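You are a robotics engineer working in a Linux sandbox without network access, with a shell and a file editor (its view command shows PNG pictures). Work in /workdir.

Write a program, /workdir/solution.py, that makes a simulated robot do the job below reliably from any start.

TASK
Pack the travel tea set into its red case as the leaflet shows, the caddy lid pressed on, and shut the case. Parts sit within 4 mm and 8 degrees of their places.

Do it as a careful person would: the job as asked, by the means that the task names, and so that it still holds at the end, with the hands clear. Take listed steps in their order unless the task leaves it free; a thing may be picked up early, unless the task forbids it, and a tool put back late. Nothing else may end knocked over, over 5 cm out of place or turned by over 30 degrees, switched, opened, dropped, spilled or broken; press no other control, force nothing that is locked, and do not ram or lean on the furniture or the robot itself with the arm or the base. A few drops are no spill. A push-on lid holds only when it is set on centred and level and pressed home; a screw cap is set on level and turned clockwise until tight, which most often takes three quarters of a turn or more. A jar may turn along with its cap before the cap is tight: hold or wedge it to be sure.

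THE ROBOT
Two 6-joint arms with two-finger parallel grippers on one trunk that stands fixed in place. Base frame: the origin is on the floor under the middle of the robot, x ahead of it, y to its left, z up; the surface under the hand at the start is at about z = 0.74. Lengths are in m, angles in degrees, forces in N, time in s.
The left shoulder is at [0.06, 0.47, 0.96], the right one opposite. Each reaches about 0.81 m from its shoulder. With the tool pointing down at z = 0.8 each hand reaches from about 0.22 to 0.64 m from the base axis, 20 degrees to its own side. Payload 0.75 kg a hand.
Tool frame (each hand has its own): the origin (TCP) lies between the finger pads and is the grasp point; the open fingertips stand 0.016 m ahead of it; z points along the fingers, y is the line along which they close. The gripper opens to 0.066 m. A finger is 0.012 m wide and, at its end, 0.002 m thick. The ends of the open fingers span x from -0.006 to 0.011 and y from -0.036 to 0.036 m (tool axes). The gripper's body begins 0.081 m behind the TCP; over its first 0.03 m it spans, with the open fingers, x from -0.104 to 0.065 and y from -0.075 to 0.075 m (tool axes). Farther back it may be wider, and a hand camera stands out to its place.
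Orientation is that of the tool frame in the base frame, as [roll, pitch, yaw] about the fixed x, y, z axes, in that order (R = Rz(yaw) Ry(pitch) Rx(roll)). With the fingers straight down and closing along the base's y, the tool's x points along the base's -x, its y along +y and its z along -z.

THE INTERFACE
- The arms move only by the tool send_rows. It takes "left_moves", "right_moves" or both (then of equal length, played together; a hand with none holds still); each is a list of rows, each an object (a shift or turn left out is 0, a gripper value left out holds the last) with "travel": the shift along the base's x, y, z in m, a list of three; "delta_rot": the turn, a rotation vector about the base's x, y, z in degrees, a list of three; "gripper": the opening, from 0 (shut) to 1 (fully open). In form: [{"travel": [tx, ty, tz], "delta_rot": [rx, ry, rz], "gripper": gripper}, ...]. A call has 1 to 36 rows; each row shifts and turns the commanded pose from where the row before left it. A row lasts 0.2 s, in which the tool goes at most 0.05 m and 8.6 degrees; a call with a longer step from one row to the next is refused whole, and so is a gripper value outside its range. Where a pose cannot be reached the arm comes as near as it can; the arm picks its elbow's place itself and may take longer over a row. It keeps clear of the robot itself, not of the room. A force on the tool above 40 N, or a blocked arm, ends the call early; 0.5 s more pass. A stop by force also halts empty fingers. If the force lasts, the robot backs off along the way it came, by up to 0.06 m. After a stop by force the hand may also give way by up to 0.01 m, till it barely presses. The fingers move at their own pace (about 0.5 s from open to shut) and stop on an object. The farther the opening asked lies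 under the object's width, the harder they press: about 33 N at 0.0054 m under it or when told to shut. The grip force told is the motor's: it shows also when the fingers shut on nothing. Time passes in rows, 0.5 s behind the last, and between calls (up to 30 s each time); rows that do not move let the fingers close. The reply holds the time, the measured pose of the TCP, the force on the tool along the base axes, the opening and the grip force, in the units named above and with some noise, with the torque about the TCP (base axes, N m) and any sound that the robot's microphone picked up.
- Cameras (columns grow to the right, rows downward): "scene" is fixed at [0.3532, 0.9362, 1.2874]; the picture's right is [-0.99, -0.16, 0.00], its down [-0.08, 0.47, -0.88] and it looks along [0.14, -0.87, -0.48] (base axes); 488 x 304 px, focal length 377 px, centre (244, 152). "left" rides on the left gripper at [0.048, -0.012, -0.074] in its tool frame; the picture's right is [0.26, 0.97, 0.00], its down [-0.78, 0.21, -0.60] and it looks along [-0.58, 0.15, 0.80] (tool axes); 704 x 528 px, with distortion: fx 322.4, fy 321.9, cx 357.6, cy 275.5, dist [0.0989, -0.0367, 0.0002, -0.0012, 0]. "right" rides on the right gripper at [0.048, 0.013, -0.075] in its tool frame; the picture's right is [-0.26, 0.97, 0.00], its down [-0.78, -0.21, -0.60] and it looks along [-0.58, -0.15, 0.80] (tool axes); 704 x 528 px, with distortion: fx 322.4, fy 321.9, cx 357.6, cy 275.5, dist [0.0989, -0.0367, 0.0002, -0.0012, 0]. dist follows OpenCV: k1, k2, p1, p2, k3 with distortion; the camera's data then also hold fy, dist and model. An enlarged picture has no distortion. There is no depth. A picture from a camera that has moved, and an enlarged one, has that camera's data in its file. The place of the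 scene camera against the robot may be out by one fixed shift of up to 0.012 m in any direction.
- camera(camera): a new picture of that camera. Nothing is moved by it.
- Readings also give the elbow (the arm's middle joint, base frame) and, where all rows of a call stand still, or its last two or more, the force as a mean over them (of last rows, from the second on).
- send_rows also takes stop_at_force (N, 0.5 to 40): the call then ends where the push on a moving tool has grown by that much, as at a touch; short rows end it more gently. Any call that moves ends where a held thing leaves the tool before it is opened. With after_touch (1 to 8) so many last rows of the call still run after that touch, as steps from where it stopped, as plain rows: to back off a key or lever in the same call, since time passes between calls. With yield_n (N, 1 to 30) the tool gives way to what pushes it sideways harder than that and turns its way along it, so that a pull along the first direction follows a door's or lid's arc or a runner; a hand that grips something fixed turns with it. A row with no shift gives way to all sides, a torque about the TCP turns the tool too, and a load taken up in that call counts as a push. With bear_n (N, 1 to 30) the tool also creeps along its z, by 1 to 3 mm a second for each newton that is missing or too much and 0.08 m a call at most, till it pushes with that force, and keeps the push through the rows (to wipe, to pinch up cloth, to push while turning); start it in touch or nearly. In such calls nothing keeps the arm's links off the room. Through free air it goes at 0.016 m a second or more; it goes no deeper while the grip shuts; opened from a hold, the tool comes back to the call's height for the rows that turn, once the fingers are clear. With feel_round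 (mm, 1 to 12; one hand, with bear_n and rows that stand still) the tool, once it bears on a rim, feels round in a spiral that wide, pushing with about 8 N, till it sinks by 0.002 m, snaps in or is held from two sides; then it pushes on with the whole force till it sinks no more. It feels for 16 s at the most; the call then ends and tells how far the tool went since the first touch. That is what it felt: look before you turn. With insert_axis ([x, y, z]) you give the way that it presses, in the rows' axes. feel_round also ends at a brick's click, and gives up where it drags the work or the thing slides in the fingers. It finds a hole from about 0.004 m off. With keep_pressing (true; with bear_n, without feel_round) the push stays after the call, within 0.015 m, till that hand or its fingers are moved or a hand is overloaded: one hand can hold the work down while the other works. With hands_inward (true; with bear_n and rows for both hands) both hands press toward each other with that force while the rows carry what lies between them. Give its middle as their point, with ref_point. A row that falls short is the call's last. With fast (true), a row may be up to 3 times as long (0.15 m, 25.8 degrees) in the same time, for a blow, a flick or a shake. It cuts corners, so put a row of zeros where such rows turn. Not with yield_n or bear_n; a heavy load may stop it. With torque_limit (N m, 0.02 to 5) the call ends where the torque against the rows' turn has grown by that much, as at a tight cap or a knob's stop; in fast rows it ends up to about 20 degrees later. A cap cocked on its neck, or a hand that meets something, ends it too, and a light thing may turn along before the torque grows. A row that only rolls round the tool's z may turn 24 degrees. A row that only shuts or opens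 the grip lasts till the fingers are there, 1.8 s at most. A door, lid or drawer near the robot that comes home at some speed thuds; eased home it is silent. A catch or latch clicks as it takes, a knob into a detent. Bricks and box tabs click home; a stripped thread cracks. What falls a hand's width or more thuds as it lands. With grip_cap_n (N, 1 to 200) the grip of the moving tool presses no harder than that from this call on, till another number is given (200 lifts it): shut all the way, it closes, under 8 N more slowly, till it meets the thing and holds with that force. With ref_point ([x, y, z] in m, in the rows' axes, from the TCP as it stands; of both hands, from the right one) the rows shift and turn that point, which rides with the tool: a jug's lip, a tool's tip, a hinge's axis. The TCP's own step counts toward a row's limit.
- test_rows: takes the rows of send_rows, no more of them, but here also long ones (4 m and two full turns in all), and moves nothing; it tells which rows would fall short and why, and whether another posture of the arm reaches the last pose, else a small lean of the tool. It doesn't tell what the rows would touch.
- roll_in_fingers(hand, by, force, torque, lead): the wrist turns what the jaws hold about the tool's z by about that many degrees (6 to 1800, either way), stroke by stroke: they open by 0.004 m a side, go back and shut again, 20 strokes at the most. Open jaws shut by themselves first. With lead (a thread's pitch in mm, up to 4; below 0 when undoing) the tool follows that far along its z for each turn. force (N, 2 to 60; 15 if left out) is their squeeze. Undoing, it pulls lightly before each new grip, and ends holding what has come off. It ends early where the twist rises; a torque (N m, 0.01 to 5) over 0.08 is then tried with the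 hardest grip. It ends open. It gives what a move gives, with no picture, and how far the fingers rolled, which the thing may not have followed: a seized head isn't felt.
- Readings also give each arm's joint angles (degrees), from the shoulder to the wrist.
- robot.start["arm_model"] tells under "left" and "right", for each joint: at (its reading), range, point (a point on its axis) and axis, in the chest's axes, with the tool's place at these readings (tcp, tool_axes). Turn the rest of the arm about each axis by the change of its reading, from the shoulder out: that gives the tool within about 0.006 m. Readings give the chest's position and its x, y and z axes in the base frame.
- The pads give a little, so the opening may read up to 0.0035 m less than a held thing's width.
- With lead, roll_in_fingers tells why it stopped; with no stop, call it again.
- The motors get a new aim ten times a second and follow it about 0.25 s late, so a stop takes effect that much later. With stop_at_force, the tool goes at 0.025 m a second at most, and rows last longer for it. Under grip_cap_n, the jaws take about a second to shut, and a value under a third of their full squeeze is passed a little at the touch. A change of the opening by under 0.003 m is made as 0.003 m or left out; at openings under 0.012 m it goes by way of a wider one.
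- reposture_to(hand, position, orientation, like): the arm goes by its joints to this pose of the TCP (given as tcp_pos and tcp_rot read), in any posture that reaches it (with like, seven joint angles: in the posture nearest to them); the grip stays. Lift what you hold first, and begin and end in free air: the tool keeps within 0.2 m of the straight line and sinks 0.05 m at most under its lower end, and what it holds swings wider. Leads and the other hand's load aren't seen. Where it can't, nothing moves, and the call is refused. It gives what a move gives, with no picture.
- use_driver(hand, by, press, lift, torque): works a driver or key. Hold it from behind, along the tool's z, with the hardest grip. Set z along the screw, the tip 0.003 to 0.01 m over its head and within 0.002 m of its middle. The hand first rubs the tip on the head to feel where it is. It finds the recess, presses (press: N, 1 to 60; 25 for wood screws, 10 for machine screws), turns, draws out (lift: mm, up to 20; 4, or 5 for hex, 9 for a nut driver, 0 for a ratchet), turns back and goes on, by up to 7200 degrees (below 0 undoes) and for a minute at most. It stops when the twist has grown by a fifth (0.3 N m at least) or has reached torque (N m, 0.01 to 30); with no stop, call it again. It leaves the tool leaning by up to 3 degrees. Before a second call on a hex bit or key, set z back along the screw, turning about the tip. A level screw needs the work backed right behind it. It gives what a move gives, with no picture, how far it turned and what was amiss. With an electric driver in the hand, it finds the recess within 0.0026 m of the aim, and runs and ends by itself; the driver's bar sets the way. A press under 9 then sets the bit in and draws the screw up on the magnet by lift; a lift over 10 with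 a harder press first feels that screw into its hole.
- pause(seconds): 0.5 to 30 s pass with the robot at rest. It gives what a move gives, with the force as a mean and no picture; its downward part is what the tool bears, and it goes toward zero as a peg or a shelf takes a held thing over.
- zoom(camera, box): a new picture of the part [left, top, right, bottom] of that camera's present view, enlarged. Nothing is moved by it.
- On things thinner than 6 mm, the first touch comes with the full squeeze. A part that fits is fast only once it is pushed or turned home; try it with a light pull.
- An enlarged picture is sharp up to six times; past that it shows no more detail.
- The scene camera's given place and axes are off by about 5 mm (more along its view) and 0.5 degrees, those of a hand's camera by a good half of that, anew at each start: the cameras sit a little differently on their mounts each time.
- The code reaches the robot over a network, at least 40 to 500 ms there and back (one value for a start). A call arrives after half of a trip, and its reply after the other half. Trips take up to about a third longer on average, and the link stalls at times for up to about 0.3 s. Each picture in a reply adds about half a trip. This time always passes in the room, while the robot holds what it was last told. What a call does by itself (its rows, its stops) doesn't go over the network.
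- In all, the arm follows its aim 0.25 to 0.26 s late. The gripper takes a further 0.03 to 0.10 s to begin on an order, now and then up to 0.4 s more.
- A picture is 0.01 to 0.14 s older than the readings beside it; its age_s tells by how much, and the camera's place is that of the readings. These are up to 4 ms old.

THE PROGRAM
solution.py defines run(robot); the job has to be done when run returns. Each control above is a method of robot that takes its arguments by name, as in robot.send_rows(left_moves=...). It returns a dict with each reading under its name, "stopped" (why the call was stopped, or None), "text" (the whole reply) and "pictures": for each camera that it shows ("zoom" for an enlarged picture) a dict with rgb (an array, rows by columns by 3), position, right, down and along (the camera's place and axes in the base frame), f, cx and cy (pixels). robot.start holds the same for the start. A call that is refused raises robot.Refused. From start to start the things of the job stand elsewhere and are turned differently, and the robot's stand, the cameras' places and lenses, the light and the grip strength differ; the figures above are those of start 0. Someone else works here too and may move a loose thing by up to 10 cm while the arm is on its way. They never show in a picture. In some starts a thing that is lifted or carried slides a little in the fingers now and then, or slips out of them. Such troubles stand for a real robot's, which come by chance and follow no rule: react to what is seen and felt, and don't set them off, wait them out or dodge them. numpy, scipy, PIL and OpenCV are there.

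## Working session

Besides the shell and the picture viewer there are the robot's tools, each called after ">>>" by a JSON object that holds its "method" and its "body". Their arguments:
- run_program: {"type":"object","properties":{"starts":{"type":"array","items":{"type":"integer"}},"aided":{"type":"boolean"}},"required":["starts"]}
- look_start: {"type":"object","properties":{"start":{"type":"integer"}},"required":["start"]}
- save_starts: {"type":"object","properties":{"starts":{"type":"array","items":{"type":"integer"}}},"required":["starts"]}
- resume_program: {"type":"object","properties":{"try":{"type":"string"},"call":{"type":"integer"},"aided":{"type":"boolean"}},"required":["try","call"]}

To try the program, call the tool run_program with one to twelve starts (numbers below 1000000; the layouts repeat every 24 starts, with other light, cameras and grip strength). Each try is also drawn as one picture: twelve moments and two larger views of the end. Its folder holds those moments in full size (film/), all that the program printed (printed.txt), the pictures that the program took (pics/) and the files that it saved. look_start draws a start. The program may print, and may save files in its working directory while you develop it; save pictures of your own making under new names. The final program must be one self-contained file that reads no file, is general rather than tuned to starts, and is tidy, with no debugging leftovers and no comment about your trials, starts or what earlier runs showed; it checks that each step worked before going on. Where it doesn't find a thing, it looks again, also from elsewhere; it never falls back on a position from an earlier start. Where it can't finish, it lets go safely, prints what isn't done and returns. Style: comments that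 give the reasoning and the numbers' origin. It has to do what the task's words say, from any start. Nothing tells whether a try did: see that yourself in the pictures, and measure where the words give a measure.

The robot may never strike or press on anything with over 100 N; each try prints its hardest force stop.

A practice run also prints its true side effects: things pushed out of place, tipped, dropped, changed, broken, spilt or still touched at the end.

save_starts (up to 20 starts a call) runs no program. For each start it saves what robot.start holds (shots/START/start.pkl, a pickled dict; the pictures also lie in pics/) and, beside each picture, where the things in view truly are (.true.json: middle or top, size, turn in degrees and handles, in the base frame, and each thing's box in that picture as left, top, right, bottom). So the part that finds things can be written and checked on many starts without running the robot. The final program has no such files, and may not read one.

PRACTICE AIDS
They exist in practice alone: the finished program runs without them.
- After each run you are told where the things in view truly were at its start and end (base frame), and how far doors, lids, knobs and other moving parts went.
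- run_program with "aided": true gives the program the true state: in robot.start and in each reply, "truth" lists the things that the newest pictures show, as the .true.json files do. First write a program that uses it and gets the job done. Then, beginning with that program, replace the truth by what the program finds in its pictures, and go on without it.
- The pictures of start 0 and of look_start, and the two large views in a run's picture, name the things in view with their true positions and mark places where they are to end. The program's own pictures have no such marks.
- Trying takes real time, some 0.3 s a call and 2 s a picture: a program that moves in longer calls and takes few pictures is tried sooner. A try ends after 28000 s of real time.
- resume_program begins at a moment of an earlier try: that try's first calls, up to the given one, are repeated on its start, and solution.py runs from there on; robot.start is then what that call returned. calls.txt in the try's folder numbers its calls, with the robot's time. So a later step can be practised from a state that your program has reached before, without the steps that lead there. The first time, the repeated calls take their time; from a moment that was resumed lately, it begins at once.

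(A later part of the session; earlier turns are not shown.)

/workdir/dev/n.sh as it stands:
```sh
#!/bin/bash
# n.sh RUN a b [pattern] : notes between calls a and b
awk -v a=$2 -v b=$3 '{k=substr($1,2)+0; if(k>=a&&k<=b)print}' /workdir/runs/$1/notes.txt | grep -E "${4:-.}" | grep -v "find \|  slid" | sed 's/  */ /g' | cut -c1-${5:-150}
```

```bash
cd /workdir; cat src/70_planning.py
```

```text
# ---------------------------------------------------------------- choosing grips

HOVER = 22 * MM                             # how far above a thing the hand stops to look


@functools.cache
def grips_for(part):
    """Tool poses, in the part's frame, in which it can be held, and how awkward each is."""
    tilts = np.arange(-45, 56, 5) * DEG
    if part.is_bar:
        # Past 25 degrees of lean, the far finger would pass over the tongs.
        leans = span(40 if part.kind == 'scoop' else 25, 5) * DEG
        ways = grid(np.arange(0, part.period - DEG, np.pi), tilts, leans, span(0.4, 0.4) * part.radius)
    elif part.spout is not None:
        ways = grid(np.r_[span(60, 7.5) - 90, span(60, 7.5) + 90] * DEG, tilts, (0,), (0,))
    elif isinstance(part, Toppled):
        ways = grid((0, np.pi), tilts, (0,), (part.grip_x,))
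    else:
        ways = grid((0,), tilts, (0,), (0,))
    heading, tilt, lean, along = ways.T
    # Fingers that lean take the scoop by its near wall, which leans the same way.
    aside = -11.5 * MM * np.sign(lean) * (np.abs(lean) > 7 * DEG) * (part.kind == 'scoop')
    # On a bar's flat side the lower end of a tilted fingertip counts, not its middle.
    places = np.c_[along, aside, part.grip_z + part.is_bar * 4 * MM * np.abs(np.sin(tilt))]
    grips = frame(places, tool_rotation(heading, tilt, lean)) @ frame(-PAD)
    # With a little tilt the camera sees both the foot of the part and what is under it.
    # A thin knob, though, would swing into line with the fingers.
    best_tilt = 10 * DEG if part.is_bar or part.width > 0.02 else 0
    # The picture ends 43 mm from the fingers; only with both ends in it can a bar be placed lengthwise.
    unseen = part.is_bar * np.maximum(part.radius + np.cos(heading) * along - 43 * MM, 0)
    awkward = ((1 + part.is_tight) * ((tilt - best_tilt) / (30 * DEG)) ** 2
               + np.abs(lean) / (10 * DEG) + np.abs(along) / 0.08 + np.minimum(unseen / 0.02, 1.3))
    if part.spout is not None:              # the fingers have to pass it on their way down
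        fingers = np.concatenate([finger_corners(part.width, side, np.arange(0, 50, 4)) for side in (-1, 1)])
        passing = carry(grips, fingers)[:, None] + grid((0,), (0,), np.arange(0, 0.03, 0.005))[:, None]
        clear = part.solids(np.eye(4))[-1].distance(passing).min((1, 2)) > 4 * MM
        grips, awkward = grips[clear], awkward[clear]
    return grips, awkward


def width_in(part, grip):
    """How wide the part is where that grip takes it: off its middle, that is its 3 mm wall."""
    return 3 * MM if abs(carry(grip, PAD[None])[0, 1]) > 6 * MM else part.width


def settled(part, grips):
    """The grips as they are once the part is lifted: it rolls until it lies flat against the fingers."""
    lean = np.arcsin(grips[:, 2, 1])
    roll = np.clip(lean, -7 * DEG, 7 * DEG) * (part.kind == 'scoop') - lean     # the slant of the scoop's wall
    rotations = Rotation.from_rotvec(np.cross(grips[:, :3, 1], UP) * (roll / np.cos(lean))[:, None]).as_matrix()
    return frame(carry(grips, PAD[None])[:, 0], rotations @ grips[:, :3, :3]) @ frame(-PAD)


def opening_for(width):
    return min(width + 13 * MM, FULL_OPEN)


def clear_of(part, tools):
    """From a grip, the tool pose with the fingertips just above the part."""
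    return shifted(tools, (part.height - part.grip_z + 9 * MM) * UP)


def backed_off(part, tools):
    """From a grip, the tool pose from which to look at the part: back along the camera's line of sight."""
    return clear_of(part, tools) @ frame(HOVER * np.array([0.44, 0, -0.9]))


class Planner(Scene):
    """Chooses which hand takes a part and how, and where to set it down for another grip."""

    def cramp(self, arm, stations, solids, opening, spare=1.0, fine=False):
        """How cramped the arm is over some stations (stations x choices x pose); infinite if it can't be there.

        A plan is made with something to spare, as the move itself will come out a little different.
        For fine work it counts more that the arm isn't stretched, for then it moves in jerks.
        """
        leeway = arm.leeway(stations).min(0)
        cramp = np.full(len(leeway), np.inf)
        near = leeway > (4 * spare - 3) * DEG
        if near.any():
            room = np.min([arm.clearance(tools[near], solids, opening) for tools in stations], 0)
            twist = np.abs(arm.joints_for(stations[0][near])[:, 5])
            stretch = np.maximum(1 - leeway[near] / (15 * DEG), 0)
            cramp[near] = np.where(room < spare * 3 * MM, np.inf, 3 * np.maximum(1 - room / (12 * MM), 0) ** 2
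                                   + (6 if fine else 2) * stretch ** 2 + 0.15 * twist)
        return cramp

    def strain(self, arm, part, pose, grips, spare=1.0):
        """For each grip, how cramped it is with the part at that pose.

        The part may be turned in any way that leaves it looking the same; the best turns are returned too.
        """
        turns = upright((0, 0, 0), np.arange(0, 359 * DEG, part.period or 10 * DEG))
        tools = (pose @ turns @ grips[:, None]).reshape(-1, 4, 4)
        stations = np.array([tools, shifted(tools, (part.depth + HOVER) * UP), backed_off(part, tools)])
        supports = self.supports(part, pose)
        strain = self.cramp(arm, stations, self.solids([part] + supports), opening_for(part.width),
                            spare, fine=bool(supports))
        if supports:                        # they only leave room for fingers that don't lean
            strain[np.abs(tools[:, 2, 1]) > np.sin(10 * DEG)] = np.inf
        strain = strain.reshape(len(grips), -1)
        return strain.min(1), turns[strain.argmin(1)]

    def at_seat(self, part, pose):
        return part is part.standing and norm((pose - part.seat(self.case))[:2, 3]) < 0.02

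    def supports(self, part, pose):
        """What a part at that pose stands in or on, other than the table."""
        if part.below is not None and self.at_seat(part, pose):
            return [part.below] + self.supports(part.below, pose)
        return ['tray'] * int(pose[2, 3] > TABLE + 9 * MM)

    def grips_at(self, part, pose, usable=slice(None)):
        """For each arm and each of the part's grips, what it costs at that pose."""
        grips, awkward = grips_for(part)
        costs = np.full((2, len(grips)), np.inf)
        costs[:, usable] = [self.strain(arm, part, pose, grips[usable])[0] for arm in self.arms]
        return costs + awkward

    def seating(self, part):
        """The same at the part's seat. Past 45 degrees of tilt the camera sees that edge on."""
        grips, awkward = grips_for(part)
        if isinstance(part, Toppled):       # it is only to be stood up, which takes a grip that the standing part has too
            tilt = np.arctan2(*-(inverse(part.rest) @ grips)[:, 2, :3:2].T)
            return np.tile(np.where(np.abs(tilt - 5 * DEG) < 51 * DEG, awkward + tilt ** 2, np.inf), (2, 1))
        grazing = grips[:, 2, 0] < -np.sin(47 * DEG)
        return (self.grips_at(part, part.seat(self.case), np.abs(grips[:, 2, 1]) < 0.01)
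                + np.where(grazing, np.inf if part.play < MM else 0.5, 0))

    def retaking(self, arm, part, pose, costs):
        """About the least that it costs to take a part from a pose, if its grips have these costs besides."""
        order = np.argsort(costs)[:np.isfinite(costs).sum()]
        for some in (order[:25], order[::3]) if part.period else (order[:3], order):
            least = np.min(costs[some] + self.strain(arm, part, pose, grips_for(part)[0][some])[0])
            if np.isfinite(least):
                break
        return least

    def stopover(self, part, arm, grips, costs, onward):
        """The best free place on the table for a part that is brought in one of these grips.

        onward tells what each arm and grip cost for the step after.
        Returns the whole cost, the grip's number and the part's pose there.
        """
        takers = np.flatnonzero(np.isfinite(onward).any(1))
        best = (np.inf, 0, None)
        if len(takers) == 0:
            return best
        places = grid(np.arange(0.22, 0.72, 0.01), span(0.62, 0.01), [TABLE + 0.01] * (4 if part.period else 1))
        poses = upright(places - 0.01 * UP, self.random.uniform(-np.pi, np.pi, len(places)))
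        # The part lies within its half width of these points.
        core = carry(poses, grid(np.unique(span(1, 0.5) * (part.radius - part.half_width)),
                                 (0, -0.015)[:1 + (part.spout is not None)], (0.01, 0.05)))
        room = np.min([solid.distance(core) for solid in self.solids(without=[part])]
                      + [5 * MM - self.table.distance(core)], (0, 2)) - part.half_width
        ranges = np.array([norm((places - who.shoulder)[:, :2]) for who in self.arms])
        # Beyond 0.56 m from a shoulder the hand has to tilt more and more.
        stretch = np.maximum(ranges - 0.56, 0) / 0.1
        hassle = 2 * np.maximum(1 - room / 0.04, 0) + norm(places - part.pose[:3, 3]) + norm(
            places - part.seat(self.case)[:3, 3])
        promise = hassle + stretch[self.arms.index(arm)] ** 2 + stretch[takers].min(0) ** 2
        promise += self.random.uniform(0, 1.5, len(places)) + np.where(room > 12 * MM, 0, np.inf)
        for tried, k in enumerate(np.argsort(promise)[:min(np.isfinite(promise).sum(), 500)]):
            if tried > (150 if part.period else 40) and np.isfinite(best[0]):
                break
            pose = poses[k]
            there = costs + self.strain(arm, part, pose, grips)[0] + hassle[k]
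            if there.min() + onward.min() < best[0]:
                away = min(self.retaking(self.arms[t], part, pose, onward[t]) for t in takers)
                best = min(best, (there.min() + away, there.argmin(), pose), key=lambda plan: plan[0])
        return best

    def plan(self, part, keep_off=None):
        """The arm and the grip with which to take a part, and a stopover's pose if it needs one.

        With keep_off, the part is only to be set aside, out of the way of these solids.
        """
        grips, awkward = grips_for(part)
        taking = self.grips_at(part, part.pose)
        onward = np.array([awkward, awkward]) if keep_off else self.seating(part)
        direct = taking + onward - awkward + (np.inf if keep_off else 0)
        plans = [(costs.min(), arm, costs.argmin(), None) for arm, costs in zip(self.arms, direct)]
        for arm, costs in zip(self.arms, taking):
            if costs.min() + 2 < direct.min():          # a second grip counts as 2
                some = np.argsort(costs)[:min(np.isfinite(costs).sum(), 40 if part.period else 12)]
                with self.supposing(more=keep_off or ()):
                    cost, k, pose = self.stopover(part, arm, settled(part, grips[some]), costs[some], onward)
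                plans.append((cost + 2, arm, some[k], pose))
        cost, arm, k, stopover = min(plans, key=lambda plan: plan[0])
        if not np.isfinite(cost):
            raise Trouble(f'neither hand can move the {part.name} from where it is')
        self.noted = dict(cost=cost, direct=direct.min(), grip=Rotation.from_matrix(grips[k][:3, :3] @ DOWN).as_euler('ZYX', degrees=True) * [1, -1, 1], via=None if stopover is None else stopover[:2, 3])  #DEV
        return arm, self.strain(arm, part, part.pose, grips[k:k + 1])[1][0] @ grips[k], stopover

    def alone(self, part):
        """For planning: the scene with no other part on the table."""
        return self.supposing(gone=[other for other in self.loose_parts() if other is not part])

    def plan_clearing(self, part, keep_off=None):
        """For a part that others hinder: the one to set aside first, and the plan for that."""
        with self.alone(part):
            arm, grip, stopover = self.plan(part, keep_off)
        spots = [carry(part.pose @ grip, -0.04 * UP[None])[0]] + ([] if stopover is None else [stopover[:3, 3]])
        needed = [Solid(frame(spot), (0.12, 0.12, 0.12), True) for spot in spots]
        tight = spots[-1 if np.isfinite(self.grips_at(part, part.pose).min()) else 0]
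        for other in sorted(self.loose_parts(), key=lambda other: norm(other.pose[:2, 3] - tight[:2]))[:4]:
            if other is not part:
                with contextlib.suppress(Trouble):
                    return other, *self.plan(other, needed + (keep_off or []))
        raise Trouble(f'no room can be made for moving the {part.name}')

    def plan_push(self, places, without):
        """The arm and the tool pose with which shut fingers bear on one of the places, and their point that does."""
        number, heading, tilt = grid(range(len(places)), np.arange(0, 360, 15) * DEG, np.arange(0, 50, 5) * DEG).T
        tips = PAD + np.outer(tilt > 0, (5 * MM, 0, 0))         # tilted, the fingertips touch with their lower end
        tools = frame(places[number.astype(int)], tool_rotation(heading, tilt)) @ frame(-tips)
        stations = np.array([tools, shifted(tools, HOVER * UP)])
        costs = np.array([self.cramp(arm, stations, self.solids(without), 0) + (tilt / (20 * DEG)) ** 2
                          + (arm is not self.busy) for arm in self.arms])
        who, k = np.unravel_index(costs.argmin(), costs.shape)
        if not np.isfinite(costs[who, k]):
            raise Trouble('neither hand can press there')
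        return self.arms[who], tools[k], tips[k]

    # -- the case's lid

    def handle_grips(self, angle, ways):
        """Tool poses round the handle's bar. A way is the dip about the bar, the tilt along it, and the roll."""
        dip, tilt, roll = ways.T
        rotations = turn('x', -dip - np.pi / 2) @ turn('y', tilt) @ turn('z', roll)
        return lid_pose(self.case, angle) @ frame(HANDLE, rotations) @ frame((-PAD[0], 0, -4 * MM))

    def plan_lid(self, count=18):
        """The cost of shutting the lid by its handle, the arm, and the lid's angles with the hand's way at each.

        The round bar turns freely in the fingers, so the hand may take another slant at each angle.
        """
        ways = grid(span(80, 5), span(40, 10), (0, 180)) * DEG
        angles = np.linspace(self.lid_angle, 0, count)
        change = np.sum(((ways[:, None] - ways) * [1, 2, 100]) ** 2, -1) / max(angles[0] - angles[1], DEG) ** 2
        plans = []
        for arm in self.arms:
            total, before = np.zeros(len(ways)), []
            for angle in angles:
                tools = self.handle_grips(angle, ways)
                stations = [tools] + [tools @ frame((0, 0, -0.03))] * int(angle in angles[[0, -1]])
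                with self.supposing(lid_angle=angle, gone=self.parts):
                    cramp = self.cramp(arm, np.array(stations), self.solids(['handle', 'lost']), 16 * MM)
                before.append(np.argmin(total + 0.2 * change, 1))
                total = np.min(total + 0.2 * change, 1) + cramp
            chosen = [total.argmin()]
            for earlier in before[:0:-1]:
                chosen.insert(0, earlier[chosen[0]])
            plans.append((total.min() / count, arm, np.c_[angles, ways[chosen]]))
        return min(plans, key=lambda plan: plan[0])

    # -- where the case has to stand

    def can_take(self, part):
        """Whether a hand gets at a part with some ease, once the others are out of the way."""
        with self.alone(part):
            return self.grips_at(part, part.pose).min() < 9

    def can_pack(self, part):
        """Whether the hands can bring a part to its seat, once those before it are in theirs."""
        earlier = [other for other in self.loose_parts() if self.parts.index(other) < self.parts.index(part)]
        with self.alone(part), contextlib.suppress(Trouble):
            for other in earlier:
                other.pose = other.seat(self.case)
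            return self.seating(part).min() < 4 and bool(self.plan(part))
        return False

    def is_workable(self):
        """Whether the hands can pack each loose part and shut the lid; those by the lid are the likeliest to fail."""
        parts = sorted(self.loose_parts(), key=lambda part: norm((part.pose - lid_pose(self.case, 0))[:3, 3]))
        return all(map(self.can_take, parts)) and self.plan_lid(6)[0] < 3 and all(map(self.can_pack, parts))

    def handovers(self, case):
        """Roughly how many parts would have to change hands; an arm works up to 0.68 m from its shoulder."""
        return sum(min(max(norm((pose[:3, 3] - arm.shoulder)[:2]) for pose in (part.pose, part.seat(case)))
                       for arm in self.arms) > 0.68 for part in self.loose_parts())

    def slide_to(self, goal, swing):
        """Poses of the case as it is slid to the goal: straight there, then turned by swing on the spot."""
        middle = frame((0, 46 * MM, 0))     # of what the tray and the open lid cover together
        start, end = self.case @ middle, goal @ middle
        there = frame(end[:3, 3], start[:3, :3])
        turns = upright((0, 0, 0), np.linspace(0, swing, int(abs(swing) / (4 * DEG)) + 2)[1:])
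        return np.r_[straight(start, there, 12 * MM), there @ turns] @ inverse(middle)

    def obstacles(self, path, movable):
        """Those of the movable parts that the case would come near on that path, or None if it meets anything else."""
        def gaps(points):
            local = carry(inverse(np.r_[[self.case], path]), points)
            return np.min([solid.distance(local).min(1) for solid in case_solids(np.eye(4), self.lid_angle)], 0)

        corners = carry(path, np.concatenate([solid.corners() for solid in case_solids(np.eye(4), self.lid_angle)]))
        if (min(solid.distance(corners).min() for solid in self.body + self.fixtures + walls_round(self.table)) < 0.015
                or self.table.distance(path[:, :3, 3]).max() > -0.09):
            return None
        near = [(part, gaps(part.corners(part.pose))) for part in self.loose_parts()]
        # A part that is close already does no harm if the case draws away from it.
        if any(gap.min() < min(10 * MM, gap[0] - MM) for part, gap in near if part not in movable):
            return None
        return [part for part, gap in near if part in movable
                and (gap.min() < min(25 * MM, gap[0] - 2 * MM) or gap[3:].min(initial=1) < 12 * MM)]

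    def plan_case(self):
        """The easiest slide after which the case faces the robot and all can be reached.

        Returns its goal and swing, and the parts that have to be set aside first.
        """
        options, movable = [], [part for part in self.loose_parts() if self.can_take(part)]
        for x, y, yaw in grid(np.arange(0.36, 0.49, 0.02), span(0.24, 0.02), np.array([-100, -90, -80]) * DEG):
            goal, short = upright((x, y, self.case[2, 3]), yaw), wrap(yaw - yaw_of(self.case))
            if self.table.distance(case_solids(goal)[0].corners()).max() > -0.01:
                continue
            for swing in [short] + [short - np.sign(short) * 2 * np.pi] * int(abs(short) > 2):
                path = self.slide_to(goal, swing)
                parts = self.obstacles(path, movable)
                if parts is not None:       # setting a part aside is as much work as 20 steps of the slide
                    options.append((len(path) + 20 * (len(parts) + self.handovers(goal)), goal, swing, parts))
        for _, goal, swing, parts in sorted(options, key=lambda option: option[0]):
            with self.supposing(case=goal, gone=parts):
                if self.is_workable():
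                    note('case to', goal[:2, 3], yaw_of(goal) / DEG, swing / DEG, *[part.name for part in parts])  #DEV
                    return goal, swing, parts
        raise Trouble('there is no place for the case at which all can be reached')

    def plan_stroke(self, path):
        """The arm and the grip that take the case furthest along a path, its width, and how many steps that is."""
        # The foam can be pinched between two holes, or with the wall: x, y, heading, width.
        pinches = np.array([(x, -100.8, 0, 24.5) for x in (-108, -36, 36, 108)]
                           + [(x, -64.5, 90, 24) for x in (-145, -72, 0, 72, 145)]
                           + [(-142, 57.7, 90, 32), (-51.6, 57.7, 90, 36), (40, 57.7, 90, 37), (134, 57.7, 90, 48)])
        number, flip, tilt, lean = grid(range(len(pinches)), (0, 180), span(45, 15), span(15, 15)).T
        x, y, heading, width = pinches[number.astype(int)].T
        grips = frame(np.c_[x, y, 0 * x - 9] * MM,
                      tool_rotation((heading + flip) * DEG, tilt * DEG, lean * DEG)) @ frame(-PAD)
        plans = []
        for arm in self.arms:
            cramps = []
            for case in [self.case, *path]:
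                with self.supposing(case=case):
                    stations = np.array([case @ grips, shifted(case @ grips, 0.04 * UP)])
                    cramps.append(self.cramp(arm, stations, self.solids(['tray']), 0.045))
            worst = np.maximum.accumulate(cramps)
            steps = np.sum(worst < 2.5, 0) - 1
            # Far from the middle, the pinch has more twist to bear.
            costs = (worst[steps, np.arange(len(grips))] + (tilt / 30) ** 2 + np.abs(lean) / 3
                     + np.hypot(x, y - 30) / 50 - steps)
            k = costs.argmin()
            plans.append((costs[k], arm, grips[k], width[k] * MM, steps[k]))
        _, arm, grip, width, steps = min(plans, key=lambda plan: plan[0])
        if steps < 1:
            raise Trouble('neither hand can slide the case')
        note('stroke', arm.side, carry(grip, PAD[None])[0] / MM, tilt_of(grip @ frame((0, 0, 0), DOWN)) / DEG, steps, 'of', len(path))  #DEV
        return arm, grip, width, steps
```

```bash
cd /workdir; dev/n.sh 035_start54 518 879 . 130 | grep -v " low " | cut -c1-110; grep -h "plan stopper" runs/03[035]_*/notes.txt | grep "via=None" | sed 's/.*grip=//; s/ via.*//' | sort | uniq -c | tr '\n' ' '
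```

```text
[518] see case 28/28 [0.1,0.1,0.3,-0.,0.,0.1] 
[518] see strainer 107/114 [-1.2,-0.3,-0.,0.,-0.,150.] 
[518] ===== pack caddy t 839.30 
[518] plan caddy right cost=2.60 direct=2.60 grip=[0.,45.,0.] via=None
[520] see caddy 111/176 [0.8,1.2,-0.7,0.,-0.,-0.5] 
[531] see caddy 96/120 [-0.3,-0.5,0.8,-0.1,-0.,0.2] 
[532] opening 48.30 width 50.00 
[534] see held 96/105 [0.5,-1.,0.5,0.2,0.5,-0.1] 
[536] see held 90/117 [-2.7,0.2,5.1,-0.2,-0.,0.1] 
[536] see case 25/26 [-0.1,-0.6,-0.1,0.,0.,-0.1] 
[536] leeway 19.60 
[558] see held 83/103 [-0.9,0.5,-0.9,0.4,4.1,-0.5] 
[558] see case 22/27 [-0.,-0.2,0.,0.,0.,-0.] 
[558] leeway 19.95 
[575] see held 81/102 [-0.4,0.2,-0.2,-0.1,0.6,0.1] 
[575] see case 24/28 [-0.2,0.,-0.2,-0.,0.,-0.] 
[575] leeway 20.29 
[593] see held 79/101 [-0.2,0.,0.1,0.1,0.1,-0.1] 
[593] see case 19/26 [0.1,0.1,0.,0.,0.,-0.1] 
[593] leeway 20.29 
[610] see held 78/99 [0.,0.2,-0.1,-0.1,0.1,0.1] 
[610] see case 21/27 [-0.1,0.1,0.,-0.,0.,-0.1] 
[610] leeway 20.46 
[626] see held 78/100 [-0.3,-0.,0.1,0.1,0.,-0.] 
[626] see case 18/27 [0.,-0.2,0.2,0.,0.,0.] 
[626] leeway 20.33 
[643] see held 73/97 [0.3,-0.,-0.2,-0.1,0.7,0.1] 
[643] see case 20/27 [-0.1,0.2,-0.1,-0.,0.,0.1] 
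[643] leeway 20.76 
[659] see held 74/109 [-1.8,0.2,1.1,0.4,-2.1,-0.5] 
[659] see case 17/28 [-0.1,-0.3,0.1,0.,0.,-0.1] 
[659] leeway 19.41 
[675] see held 73/104 [0.3,0.6,-0.2,-0.,0.7,-0.1] 
[675] see case 19/28 [-0.1,0.1,-0.1,-0.,0.,0.1] 
[675] leeway 19.58 
[691] see held 70/102 [-0.3,0.4,0.2,0.1,-0.5,-0.2] 
[691] see case 20/28 [0.4,1.4,-0.3,-0.,0.,0.3] 
[691] leeway 19.00 
[707] see held 76/108 [-0.7,0.1,0.5,0.3,-0.8,-0.3] 
[715] aside [1.94,0.13,1.96] 
[720] see caddy 53/167 [1.,-2.8,-3.1,0.,0.,-0.] 
[720] hue 0.16 
[720] PRINT Trouble: the caddy is not where it was 
[724] see case 209/209 [-0.3,-0.5,0.3,-0.,0.,-0.2] 
[730] toppled caddy 109 0.35 [326.09,-367.91,769.21] 89.41 
[730] taken caddy 0.25 
[730] ===== pack caddy' t 1082.30 
[730] plan caddy right cost=0.02 direct=0.02 grip=[0.,10.,0.] via=None
[732] see caddy 130/164 [0.6,-0.1,1.3,0.,-0.1,0.] 
[732] see caddy lid 163/166 [-0.3,-0.4,0.,0.,-0.,-0.] 
[732] see cup 3 93/96 [-0.3,0.1,2.,-0.,-0.,-0.] 
[743] see caddy 146/163 [0.,-0.1,0.1,0.,-0.1,0.] 
[744] opening 48.60 width 50.00 
[746] see held 130/141 [-0.7,-1.,0.2,0.1,-0.2,-0.] 
[747] STOPPED stopped in row 7 (right hand): the held thing left the tool; the commanded pose is now the measu
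[747] PRINT Trouble: the right arm: stopped in row 7 (right hand): the held thing left the tool; the commanded
[751] see case 214/214 [0.1,0.3,0.,-0.,0.,-0.] 
[776] toppled caddy 154 0.25 [466.17,172.4,768.71] 91.44 
[776] taken caddy 0.21 
[776] ===== pack caddy'' t 1207.30 
[776] plan caddy right cost=0.12 direct=0.12 grip=[0.,10.,0.] via=None
[778] see caddy 5/128 [-6.1,4.6,-0.2,-0.,-0.,0.] 
[778] hue 0.38 
[778] PRINT Trouble: the caddy is not where it was 
[783] see case 180/180 [-0.3,-0.5,-0.1,0.,0.,-0.] 
[789] toppled caddy 275 0.80 [525.2,-253.16,738.79] -80.51 
[789] plan caddy right cost=2.74 direct=2.74 grip=[180.,45.,0.] via=None
[791] see caddy 147/164 [0.,-0.9,1.1,0.,0.1,-0.2] 
[801] see caddy 44/52 [-0.4,1.,0.1,-0.,-0.,-1.6] 
[802] opening 48.30 width 50.00 
[804] see held 64/144 [0.4,-0.5,-2.7,0.4,-9.3,0.5] 
[808] see held 74/122 [-0.,-1.3,2.5,0.6,3.7,1.] 
[830] aside [1.1,0.78,2.83] 
[835] see caddy 124/152 [-2.1,-1.4,-0.4,-0.,0.,-0.] 
[841] toppled caddy 133 0.28 [524.93,-334.84,769.36] 109.75 
[841] taken caddy 0.34 
[841] ===== pack caddy''' t 1351.60 
[841] plan caddy right cost=0.03 direct=0.03 grip=[0.,10.,0.] via=None
[843] see caddy 128/166 [0.2,-0.1,1.1,0.,-0.1,0.] 
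[843] see caddy lid 163/165 [0.1,-0.,0.1,0.,-0.,-0.] 
[843] see cup 3 91/96 [0.2,-0.,0.1,0.,-0.,-0.] 
[853] see caddy 145/163 [-0.3,-0.3,0.1,-0.,0.,-0.] 
[854] opening 49.00 width 50.00 
[856] see held 119/142 [-0.1,-0.9,0.4,-0.,-0.1,-0.] 
[858] see held 132/143 [0.1,-0.1,-0.2,0.1,0.1,-0.] 
[858] see case 20/20 [0.7,0.1,-0.,-0.,0.,0.1] 
[858] leeway 15.08 
[879] see case 21/21 [-0.2,-0.1,0.,0.,0.,-0.] 
[879] see caddy 120/150 [0.2,-0.8,-0.,-0.,-0.,100.] 
[879] ===== inspect t 1416.90 
      4 [0.,-0.,0.]       1 [0.,-35.,0.]       1 [0.,-40.,0.]       7 [0.,-45.,0.]       3 [0.,15.,0.]       3 [0.,20.,0.]       1 [0.,25.,0.]       4 [0.,30.,0.]       3 [0.,35.,0.]       1 [0.,40.,0.]       2 [0.,45.,0.] 
```

```bash
cd /workdir; dev/n.sh 035_start54 536 612 low 230; cd dev; cat t81.py; python3 t81.py 035_start54 530 710 caddy | head -14; python3 t81.py 035_start54 530 560 "tea case" | head -3
```

```text
[543] low 7 -2.4,-0.4,3.4 -1.3,1.0,4.8 -0.5,1.3,5.8 0.8,2.0,3.3 1.6,2.6,2.3 1.3,1.7,1.1 0.5,1.0,-0.3 
[552] low 10 0.2,-0.2,1.1 0.5,-0.2,0.8 0.6,-0.1,0.9 0.8,-0.0,0.9 0.9,0.1,0.9 1.4,0.4,1.3 1.7,0.5,1.2 
[556] low 5 1.7,0.5,14.2 2.3,0.4,13.8 2.6,0.5,13.8 3.3,0.6,13.6 4.1,1.0,13.2 
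[565] low 7 -1.0,-0.4,4.1 -0.8,-0.2,4.6 0.3,0.3,5.4 1.1,0.7,5.3 1.5,1.1,3.3 1.6,0.7,1.6 0.7,-0.4,-0.1 
[573] low 9 0.3,-0.6,3.3 0.3,-0.5,1.9 0.6,-0.1,2.0 0.6,0.3,2.0 1.0,0.5,1.9 1.3,0.7,1.9 1.9,0.6,1.7 
[584] low 9 1.2,-0.7,6.4 0.8,0.1,3.6 0.0,0.7,0.9 0.5,1.0,0.7 0.9,1.2,1.0 1.2,1.6,1.2 0.3,0.5,-0.2 
[591] low 8 0.2,0.5,5.1 0.2,0.2,2.6 0.4,0.4,2.5 0.5,0.5,2.4 0.5,0.5,2.5 0.8,0.8,2.6 1.0,0.7,2.6 
[600] low 6 -0.3,-0.8,5.1 -0.3,-0.7,5.1 0.2,-0.3,5.6 0.5,-0.0,3.9 0.9,0.6,1.0 1.1,0.8,0.3 
[608] low 9 1.6,1.0,4.7 0.7,-0.1,2.9 0.9,0.0,2.5 1.1,0.1,2.4 1.3,0.3,2.4 1.5,0.6,2.5 1.5,0.6,2.5 
# t81.py RUN a b name : truth of a thing at every call, with opening and force
import pickle,sys,numpy as np
st,L,K=pickle.load(open(f'/workdir/runs/{sys.argv[1]}/log.pkl','rb'))
for i in range(int(sys.argv[2])-1,int(sys.argv[3])):
    n,k,o=L[i]
    s='left' if 'left_moves' in k else 'right'
    for t in o.get('truth',[]):
        if t['name'].endswith(sys.argv[4]) and n=='send_rows':
            print(i+1,s[0],t['centre'],t.get('yaw'),t.get('tilt'),o[s+'_opening'],o[s+'_finger_force'],o[s+'_force'],np.round(1000*np.sum([r['travel'] for r in k[s+'_moves']],0),1))
530 r [0.334, 0.205, 0.77] -80.0 0 0.0629 0.0 [-0.9, -1.6, -1.9] [ 0.2 -0.7  8. ]
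532 r [0.335, 0.205, 0.77] -80.0 0 0.0483 22.0 [-1.2, -6.3, -0.3] [0. 0. 0.]
533 r [0.335, 0.204, 0.789] -80.0 0 0.0483 21.6 [4.2, 10.1, -2.5] [-0.6 -1.  22. ]
535 r [0.524, -0.087, 0.826] -142.0 1 0.0483 21.3 [2.6, 2.5, -0.8] [ 180.6 -284.9   26.1]
537 r [0.515, -0.089, 0.808] -142.0 1 0.0483 21.5 [-1.4, -2.6, -1.9] [ -7.1  -1.1 -16. ]
538 r [0.516, -0.087, 0.81] -142.0 0 0.0483 21.4 [-5.1, -6.8, 0.5] [ 1.   0.3 -2.9]
539 r [0.517, -0.087, 0.811] -142.0 0 0.0483 21.7 [-5.8, -5.5, 3.3] [ 0.8 -0.6 -3. ]
540 r [0.518, -0.087, 0.808] -142.0 1 0.0483 20.9 [-4.4, -4.3, 4.0] [ 0.3 -0.8 -3. ]
541 r [0.519, -0.086, 0.807] -142.0 1 0.0483 21.2 [-0.1, 0.1, 4.0] [-0.5 -1.  -2.8]
542 r [0.518, -0.087, 0.806] -142.0 1 0.0483 21.4 [0.3, 2.1, 3.7] [-1.  -1.  -2.1]
543 r [0.517, -0.088, 0.804] -142.0 1 0.0483 20.8 [0.6, 2.3, 2.1] [-0.8 -1.  -1.3]
544 r [0.517, -0.088, 0.803] -142.0 1 0.0483 21.6 [1.4, 2.9, 2.9] [-0.3 -0.6 -1.5]
545 r [0.517, -0.089, 0.802] -142.0 1 0.0483 21.5 [0.5, 0.8, 4.0] [ 0.  -0.  -1.5]
546 r [0.517, -0.089, 0.801] -142.0 1 0.0483 21.1 [-0.2, 0.7, 3.5] [-0.2 -0.  -1.5]
530 r [0.462, -0.007, 0.756] -88.0 0 0.0629 0.0 [-0.9, -1.6, -1.9] [ 0.2 -0.7  8. ]
532 r [0.462, -0.007, 0.756] -88.0 0 0.0483 22.0 [-1.2, -6.3, -0.3] [0. 0. 0.]
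533 r [0.462, -0.007, 0.756] -88.0 0 0.0483 21.6 [4.2, 10.1, -2.5] [-0.6 -1.  22. ]
```

```bash
cd /workdir; sed -n 95,264p src/40_vision.py; cat dev/t95.py; cat dev/t95.sh; cat dev/snap.py; cd dev; python3 show.py 035_start54 2 0.9 534 536
```

```text
        """An outline's pixels, the unit normals there, and which of its samples can be seen."""
        back = np.swapaxes(pose[..., :3, :3], -1, -2)
        points = carry(pose, outline[:, 0])
        pixels = self.pixels(points)
        along = self.pixels(points + 1e-4 * outline[:, 1] @ back) - pixels
        normals = along[..., ::-1] * [-1, 1] / (norm(along)[..., None] + 1e-12)
        faces = np.sum((self.eye[:3, 3] - points) * (outline[:, 2] @ back), -1) > 0
        return pixels, normals, faces & (sample(self.free, pixels) > 0)

    def change(self, pixels, normals, width):
        """By what share each colour changes across each pixel.

        The pixels come in rows, each of which is held against its mean brightness.
        """
        after, before = (sample(self.image, pixels + side * width * normals) for side in (1, -1))
        return 2 * (after - before) / (np.mean(after + before, -2, keepdims=True) + 1)

    def edges_near(self, outline, pose, reach, signed):
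        """Looks across the outline, up to reach pixels, for the strongest edge at each sample."""
        pixels, normals, seen = self.trace(outline, pose)
        offsets = span(reach + 0.5, 0.5)
        # Five probes side by side, over 3 mm of the edge, even out the grain.
        abreast = self.pixels(carry(pose, outline[:, 0] + span(1.4, 0.7)[:, None, None] * MM * outline[:, 1]))
        probes = abreast[:, :, None] + offsets[:, None] * normals[:, None]
        steps = strength(self.change(probes, normals[:, None], 1.0).mean(0), signed) * sample(self.free, probes[2])
        best = np.argmax(steps * (1 - 0.4 * (offsets / offsets[-1]) ** 2), 1)
        inner = np.clip(best, 1, len(offsets) - 2)
        before, peak, after = (steps[np.arange(len(best)), inner + k] for k in (-1, 0, 1))
        offset = offsets[inner] + 0.25 * np.clip((before - after) / (before - 2 * peak + after - 1e-9), -2, 2)
        found = seen & (best == inner) & (peak > 0.035)     # above the grain
        return pixels + offset[:, None] * normals, normals, found, seen


class Fit:
    """An outline laid on the edges in some views: its pose, and how many samples bear it out.

    spread tells how far the pose may be from the guess, along and about the guess's own axes.
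    """

    def __init__(self, views, outline, guess, spread, reaches=(4, 3, 2), signed=False):
        six, spread = np.zeros(6), np.array(spread, float)
        for reach in reaches:
            edges = [view.edges_near(outline, guess @ small_move(six), reach, signed) for view in views]
            for _ in range(3):              # Gauss-Newton steps in which stray edges count for little
                poses = guess @ small_move(six + np.r_[np.zeros((1, 6)), 1e-5 * np.eye(6)])
                gaps = np.concatenate([
                    np.sum((view.pixels(carry(poses, outline[found, 0])) - at[found]) * normals[found], -1)
                    for view, (at, normals, found, _) in zip(views, edges)], 1)
                slopes = (gaps[1:] - gaps[0]) / 1e-5
                weighted = slopes / (1 + (gaps[0] / (0.25 * reach)) ** 2)
                # Doubt is the pose's covariance if each sample were a pixel off.
                self.doubt = np.linalg.inv(weighted @ slopes.T + np.diag(spread ** -2))
                six -= self.doubt @ (weighted @ gaps[0] + six / spread ** 2)
        self.pose = guess @ small_move(six)
        self.seen = sum(int(edge[3].sum()) for edge in edges)
        # An edge bears the outline out if it lies within a pixel of it, or 0.4 mm from close by.
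        nearest = min(norm(view.eye[:3, 3] - self.pose[:3, 3]) for view in views)
        self.hits = int(np.sum(np.abs(gaps[0]) < max(0.9, 0.4 * MM * views[0].lens.focal[0] / nearest)))
        self.share = self.hits / max(self.seen, 1)


def ranked(views, outline, poses, width):
    """Many poses, first those in which the outline lies on the most edges, give or take width pixels."""
    total, count = np.zeros(len(poses)), np.zeros(len(poses))
    for view in views:
        for first in range(0, len(poses), 1500):
            some = slice(first, first + 1500)
            pixels, normals, seen = view.trace(outline, poses[some])
            steps = strength(view.change(pixels[..., None, :], normals[..., None, :], width), False)[..., 0]
            total[some] += np.sum(seen * steps / (steps + 0.15), 1)
            count[some] += seen.sum(1)
    return poses[np.argsort(-total / (count + 0.3 * len(outline)))]


def locate(views, outline, poses, width, spread):
    """The best fit from any of the likeliest poses; a single start may take a rim's one side for the other."""
    fits, guesses = [], ranked(views, outline[::2], poses, width)[:200]
    while len(guesses) and len(fits) < 3 + 9 // len(views) and not (fits and fits[-1].share > 0.8):
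        fits.append(Fit(views, outline, guesses[0], spread, (width + 1.5, 2.5, 2)))
        points = carry(guesses, outline[::8, 0])
        guesses = guesses[norm(points - points[0]).max(1) > 1.6 * MM]       # closer ones would end the same
    return max(fits, key=lambda fit: fit.hits)


class Chart:
    """A level patch of the room, onto which pictures are drawn as seen from straight above."""

    def __init__(self, low, high, cell):
        self.cell = cell
        xs, ys = (np.arange(low[k], high[k], cell) for k in (0, 1))
        self.places = grid(xs, ys).reshape(len(xs), len(ys), 2)

    def draw(self, view, z):
        """The logarithms of the view's colours at height z, and where they could be seen."""
        pixels = view.pixels(np.dstack([self.places, np.full(self.places.shape[:2], z)])).astype(np.float32)
        return (np.log(cv2.remap(view.image, pixels, None, cv2.INTER_LINEAR, borderMode=cv2.BORDER_REPLICATE)),
                cv2.remap(view.free, pixels, None, cv2.INTER_NEAREST).astype(np.float32))

    def edges(self, views, z):
        """The views' edges at height z, added up: cosine and sine of twice their bearing, and the weight.

        Only edges that truly lie at that height fall on the same cells in all views.
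        """
        total = np.zeros((3, *self.places.shape[:2]), np.float32)
        for view in views:
            colours, seen = self.draw(view, z)
            dy, dx = (cv2.Sobel(colours, -1, *order, scale=1 / 8) for order in ((1, 0), (0, 1)))
            xx, yy, xy = (cv2.transform(product, np.ones((1, 3)) / 3) for product in (dx * dx, dy * dy, dx * dy))
            height = view.eye[2, 3] - z
            far = np.hypot(norm(self.places - view.eye[:2, 3]), height)
            weight = seen * np.minimum(1, 0.25 * height / far ** 2) ** 2    # less where pixels are coarse
            total += weight * np.array([xx - yy, 2 * xy, xx + yy + 0.002]) / (xx + yy + 0.002)
        return total

    def kernel(self, outline, values=1):
        """A level outline as a kernel for correlate, which then gives a mean over its samples."""
        half = int(np.abs(outline[:, 0, :2]).max() / self.cell) + 2
        kernel = np.zeros((2 * half + 1, 2 * half + 1))
        np.add.at(kernel, tuple((np.round(outline[:, 0, :2] / self.cell).astype(int) + half).T), values)
        return kernel / len(outline)

    def match(self, edges, outline):
        """For a level outline laid on each cell: how well the edges follow it, from -1 to 1."""
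        bearing = 2 * np.arctan2(outline[:, 1, 0], -outline[:, 1, 1])
        cos, sin, weight = (correlate(layer, self.kernel(outline, values))
                            for layer, values in zip(edges, (np.cos(bearing), np.sin(bearing), 1)))
        return (cos + sin) / (weight + 0.25)

    def peaks(self, score, count):
        """The cells of the highest peaks."""
        tops = np.where(score == cv2.dilate(score, np.ones((15, 15))), score, -1)
        return list(zip(*np.unravel_index(np.argsort(-tops, None)[:count], score.shape)))


def correlate(layer, kernel):
    return cv2.filter2D(layer.astype(np.float32), -1, kernel.astype(np.float32), borderType=cv2.BORDER_CONSTANT)


# ---------------------------------------------------------------- finding the case

ANY_POSE = [0.03] * 3 + [8 * DEG] * 3       # a spread that covers an uncalibrated camera


def foam_pattern(places):
    """1 on the bright foam, -1 in its cut-outs and on the red rim, 0 beyond the case."""
    foam = np.all(np.abs(places) < FOAM_HALF, -1)
    for hole in HOLES.values():
        foam &= norm(places - hole[:2]) > hole[2]
    for slot in SLOTS.values():
        foam &= np.any(np.abs(places - slot[:2]) > slot[2:4], -1)
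    return (2.0 * foam - 1) * np.all(np.abs(places) < CASE_HALF, -1)


def search_case(view):
    """Looks for the foam all over a view. Returns the likeliest fits, the best first."""
    chart = Chart((0.1, -0.6), (1.0, 0.6), 4 * MM)
    colours, seen = chart.draw(view, FOAM_TOP)
    around = cv2.GaussianBlur(colours[..., 1] * seen, (0, 0), 7) / (cv2.GaussianBlur(seen, (0, 0), 7) + 1e-3)
    contrast = np.tanh((colours[..., 1] - around) / 0.15) * seen
    side = span(0.196, chart.cell)
    offsets = grid(side, side).reshape(len(side), len(side), 2)
    guesses = []
    for yaw in np.arange(0, 360, 5) * DEG:
        score = correlate(contrast, foam_pattern(offsets @ turn('z', yaw)[:2, :2]))
        guesses.append((score.max(), yaw, *chart.places.reshape(-1, 2)[score.argmax()]))
    fits = [Fit([view], FOAM_OUTLINE, upright((x, y, FOAM_TOP), yaw), ANY_POSE,
                (widest, widest, 10, 8, 5, 3, 3), signed=True)
            for _, yaw, x, y in sorted(guesses, reverse=True)[:5] for widest in (10, 20)]
    return sorted(fits, key=lambda fit: -fit.hits)

# see_held replayed against the true tilt
from snap import *
import collections
res=[]
for f in [f for r in sys.argv[1:] for f in sorted(glob.glob(f'/workdir/runs/{r}_start*'))]:
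    R=Replay(f);sc=R.scene;sc.__class__=Packer;last={}
    for c,label,pts,pose,hits,share in R.keep['fits']:
        if label!='held':continue
        restore(sc,R.keep['snap'][c]);v=R.view(c);arm=v.arm;p=arm.held
        k=R.calls.index(c)
        if last.get('k')==k-1:arm.hold=last['hold']
        before=arm.hold;tilt0=tilt_of(before@frame((0,0,0),DOWN))
        T=[t for t in R.log[c][2].get('truth',[]) if KIND.get(t['name'])==p.kind and norm(t['centre']-arm.tool[:3,3])<.07]
        ok=sc.see_held(v);last=dict(k=k,hold=arm.hold);sh=KEEP['fits'][-1][-1]
        if T:res.append((f[14:17]+'_'+f[23:],c+1,p.kind,round(tilt0/DEG),round(tilt_of(p.pose)/DEG),T[0].get('tilt',0),round(sh,2),round(norm(as_six(inverse(before)@arm.hold)[3:])/DEG)))
        KEEP['snap'].clear()
pickle.dump(res,open(f'/tmp/held_{sys.argv[1]}.pkl','wb'))
cd /workdir; (python3 dev/t95.py 029 030 032 & python3 dev/t95.py 033 034; wait)
python3 - <<'X'
import pickle,numpy as np
res=sum((pickle.load(open(f'/tmp/held_{r}.pkl','rb')) for r in('029','033')),[])
print(len(res),'; '.join('%s %.2f/%.2f'%(k,*np.percentile([r[6] for r in res if r[2]==k],(5,50))) for k in sorted({r[2] for r in res})))
for r in res:
    if abs(r[4]-r[5])>3:print(*r)
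X
from replay import *
import sys,warnings;warnings.simplefilter('ignore')
P=lib._print
def load(run,label):
    R=Replay(run);sc=R.scene;sc.__class__=Packer;restore(sc,R.keep['snap'][label]);sc.R=R;return sc
def draw(sc,path=(),pts=()):
    im=np.full((330,560,3),255,np.uint8);px=lambda p:np.int32(np.c_[(0.65-p[:,1])*400,(0.95-p[:,0])*400])
    def poly(s,c):cv2.polylines(im,[cv2.convexHull(px(s.corners()))],True,c,1)
    for c in path:
        for s in case_solids(c)[0:6:5]:poly(s,(200,220,255))
    for s in sc.solids()+[sc.table]:poly(s,(0,0,0))
    for p in sc.parts:
        if p.pose is not None:cv2.putText(im,p.name[:2]+p.name[-2:],tuple(px(p.pose[None,:3,3])[0]-(10,0)),0,.33,(0,0,200))
    for q in pts:cv2.circle(im,tuple(px(q[None])[0]),1,(0,160,0))
    return im
```

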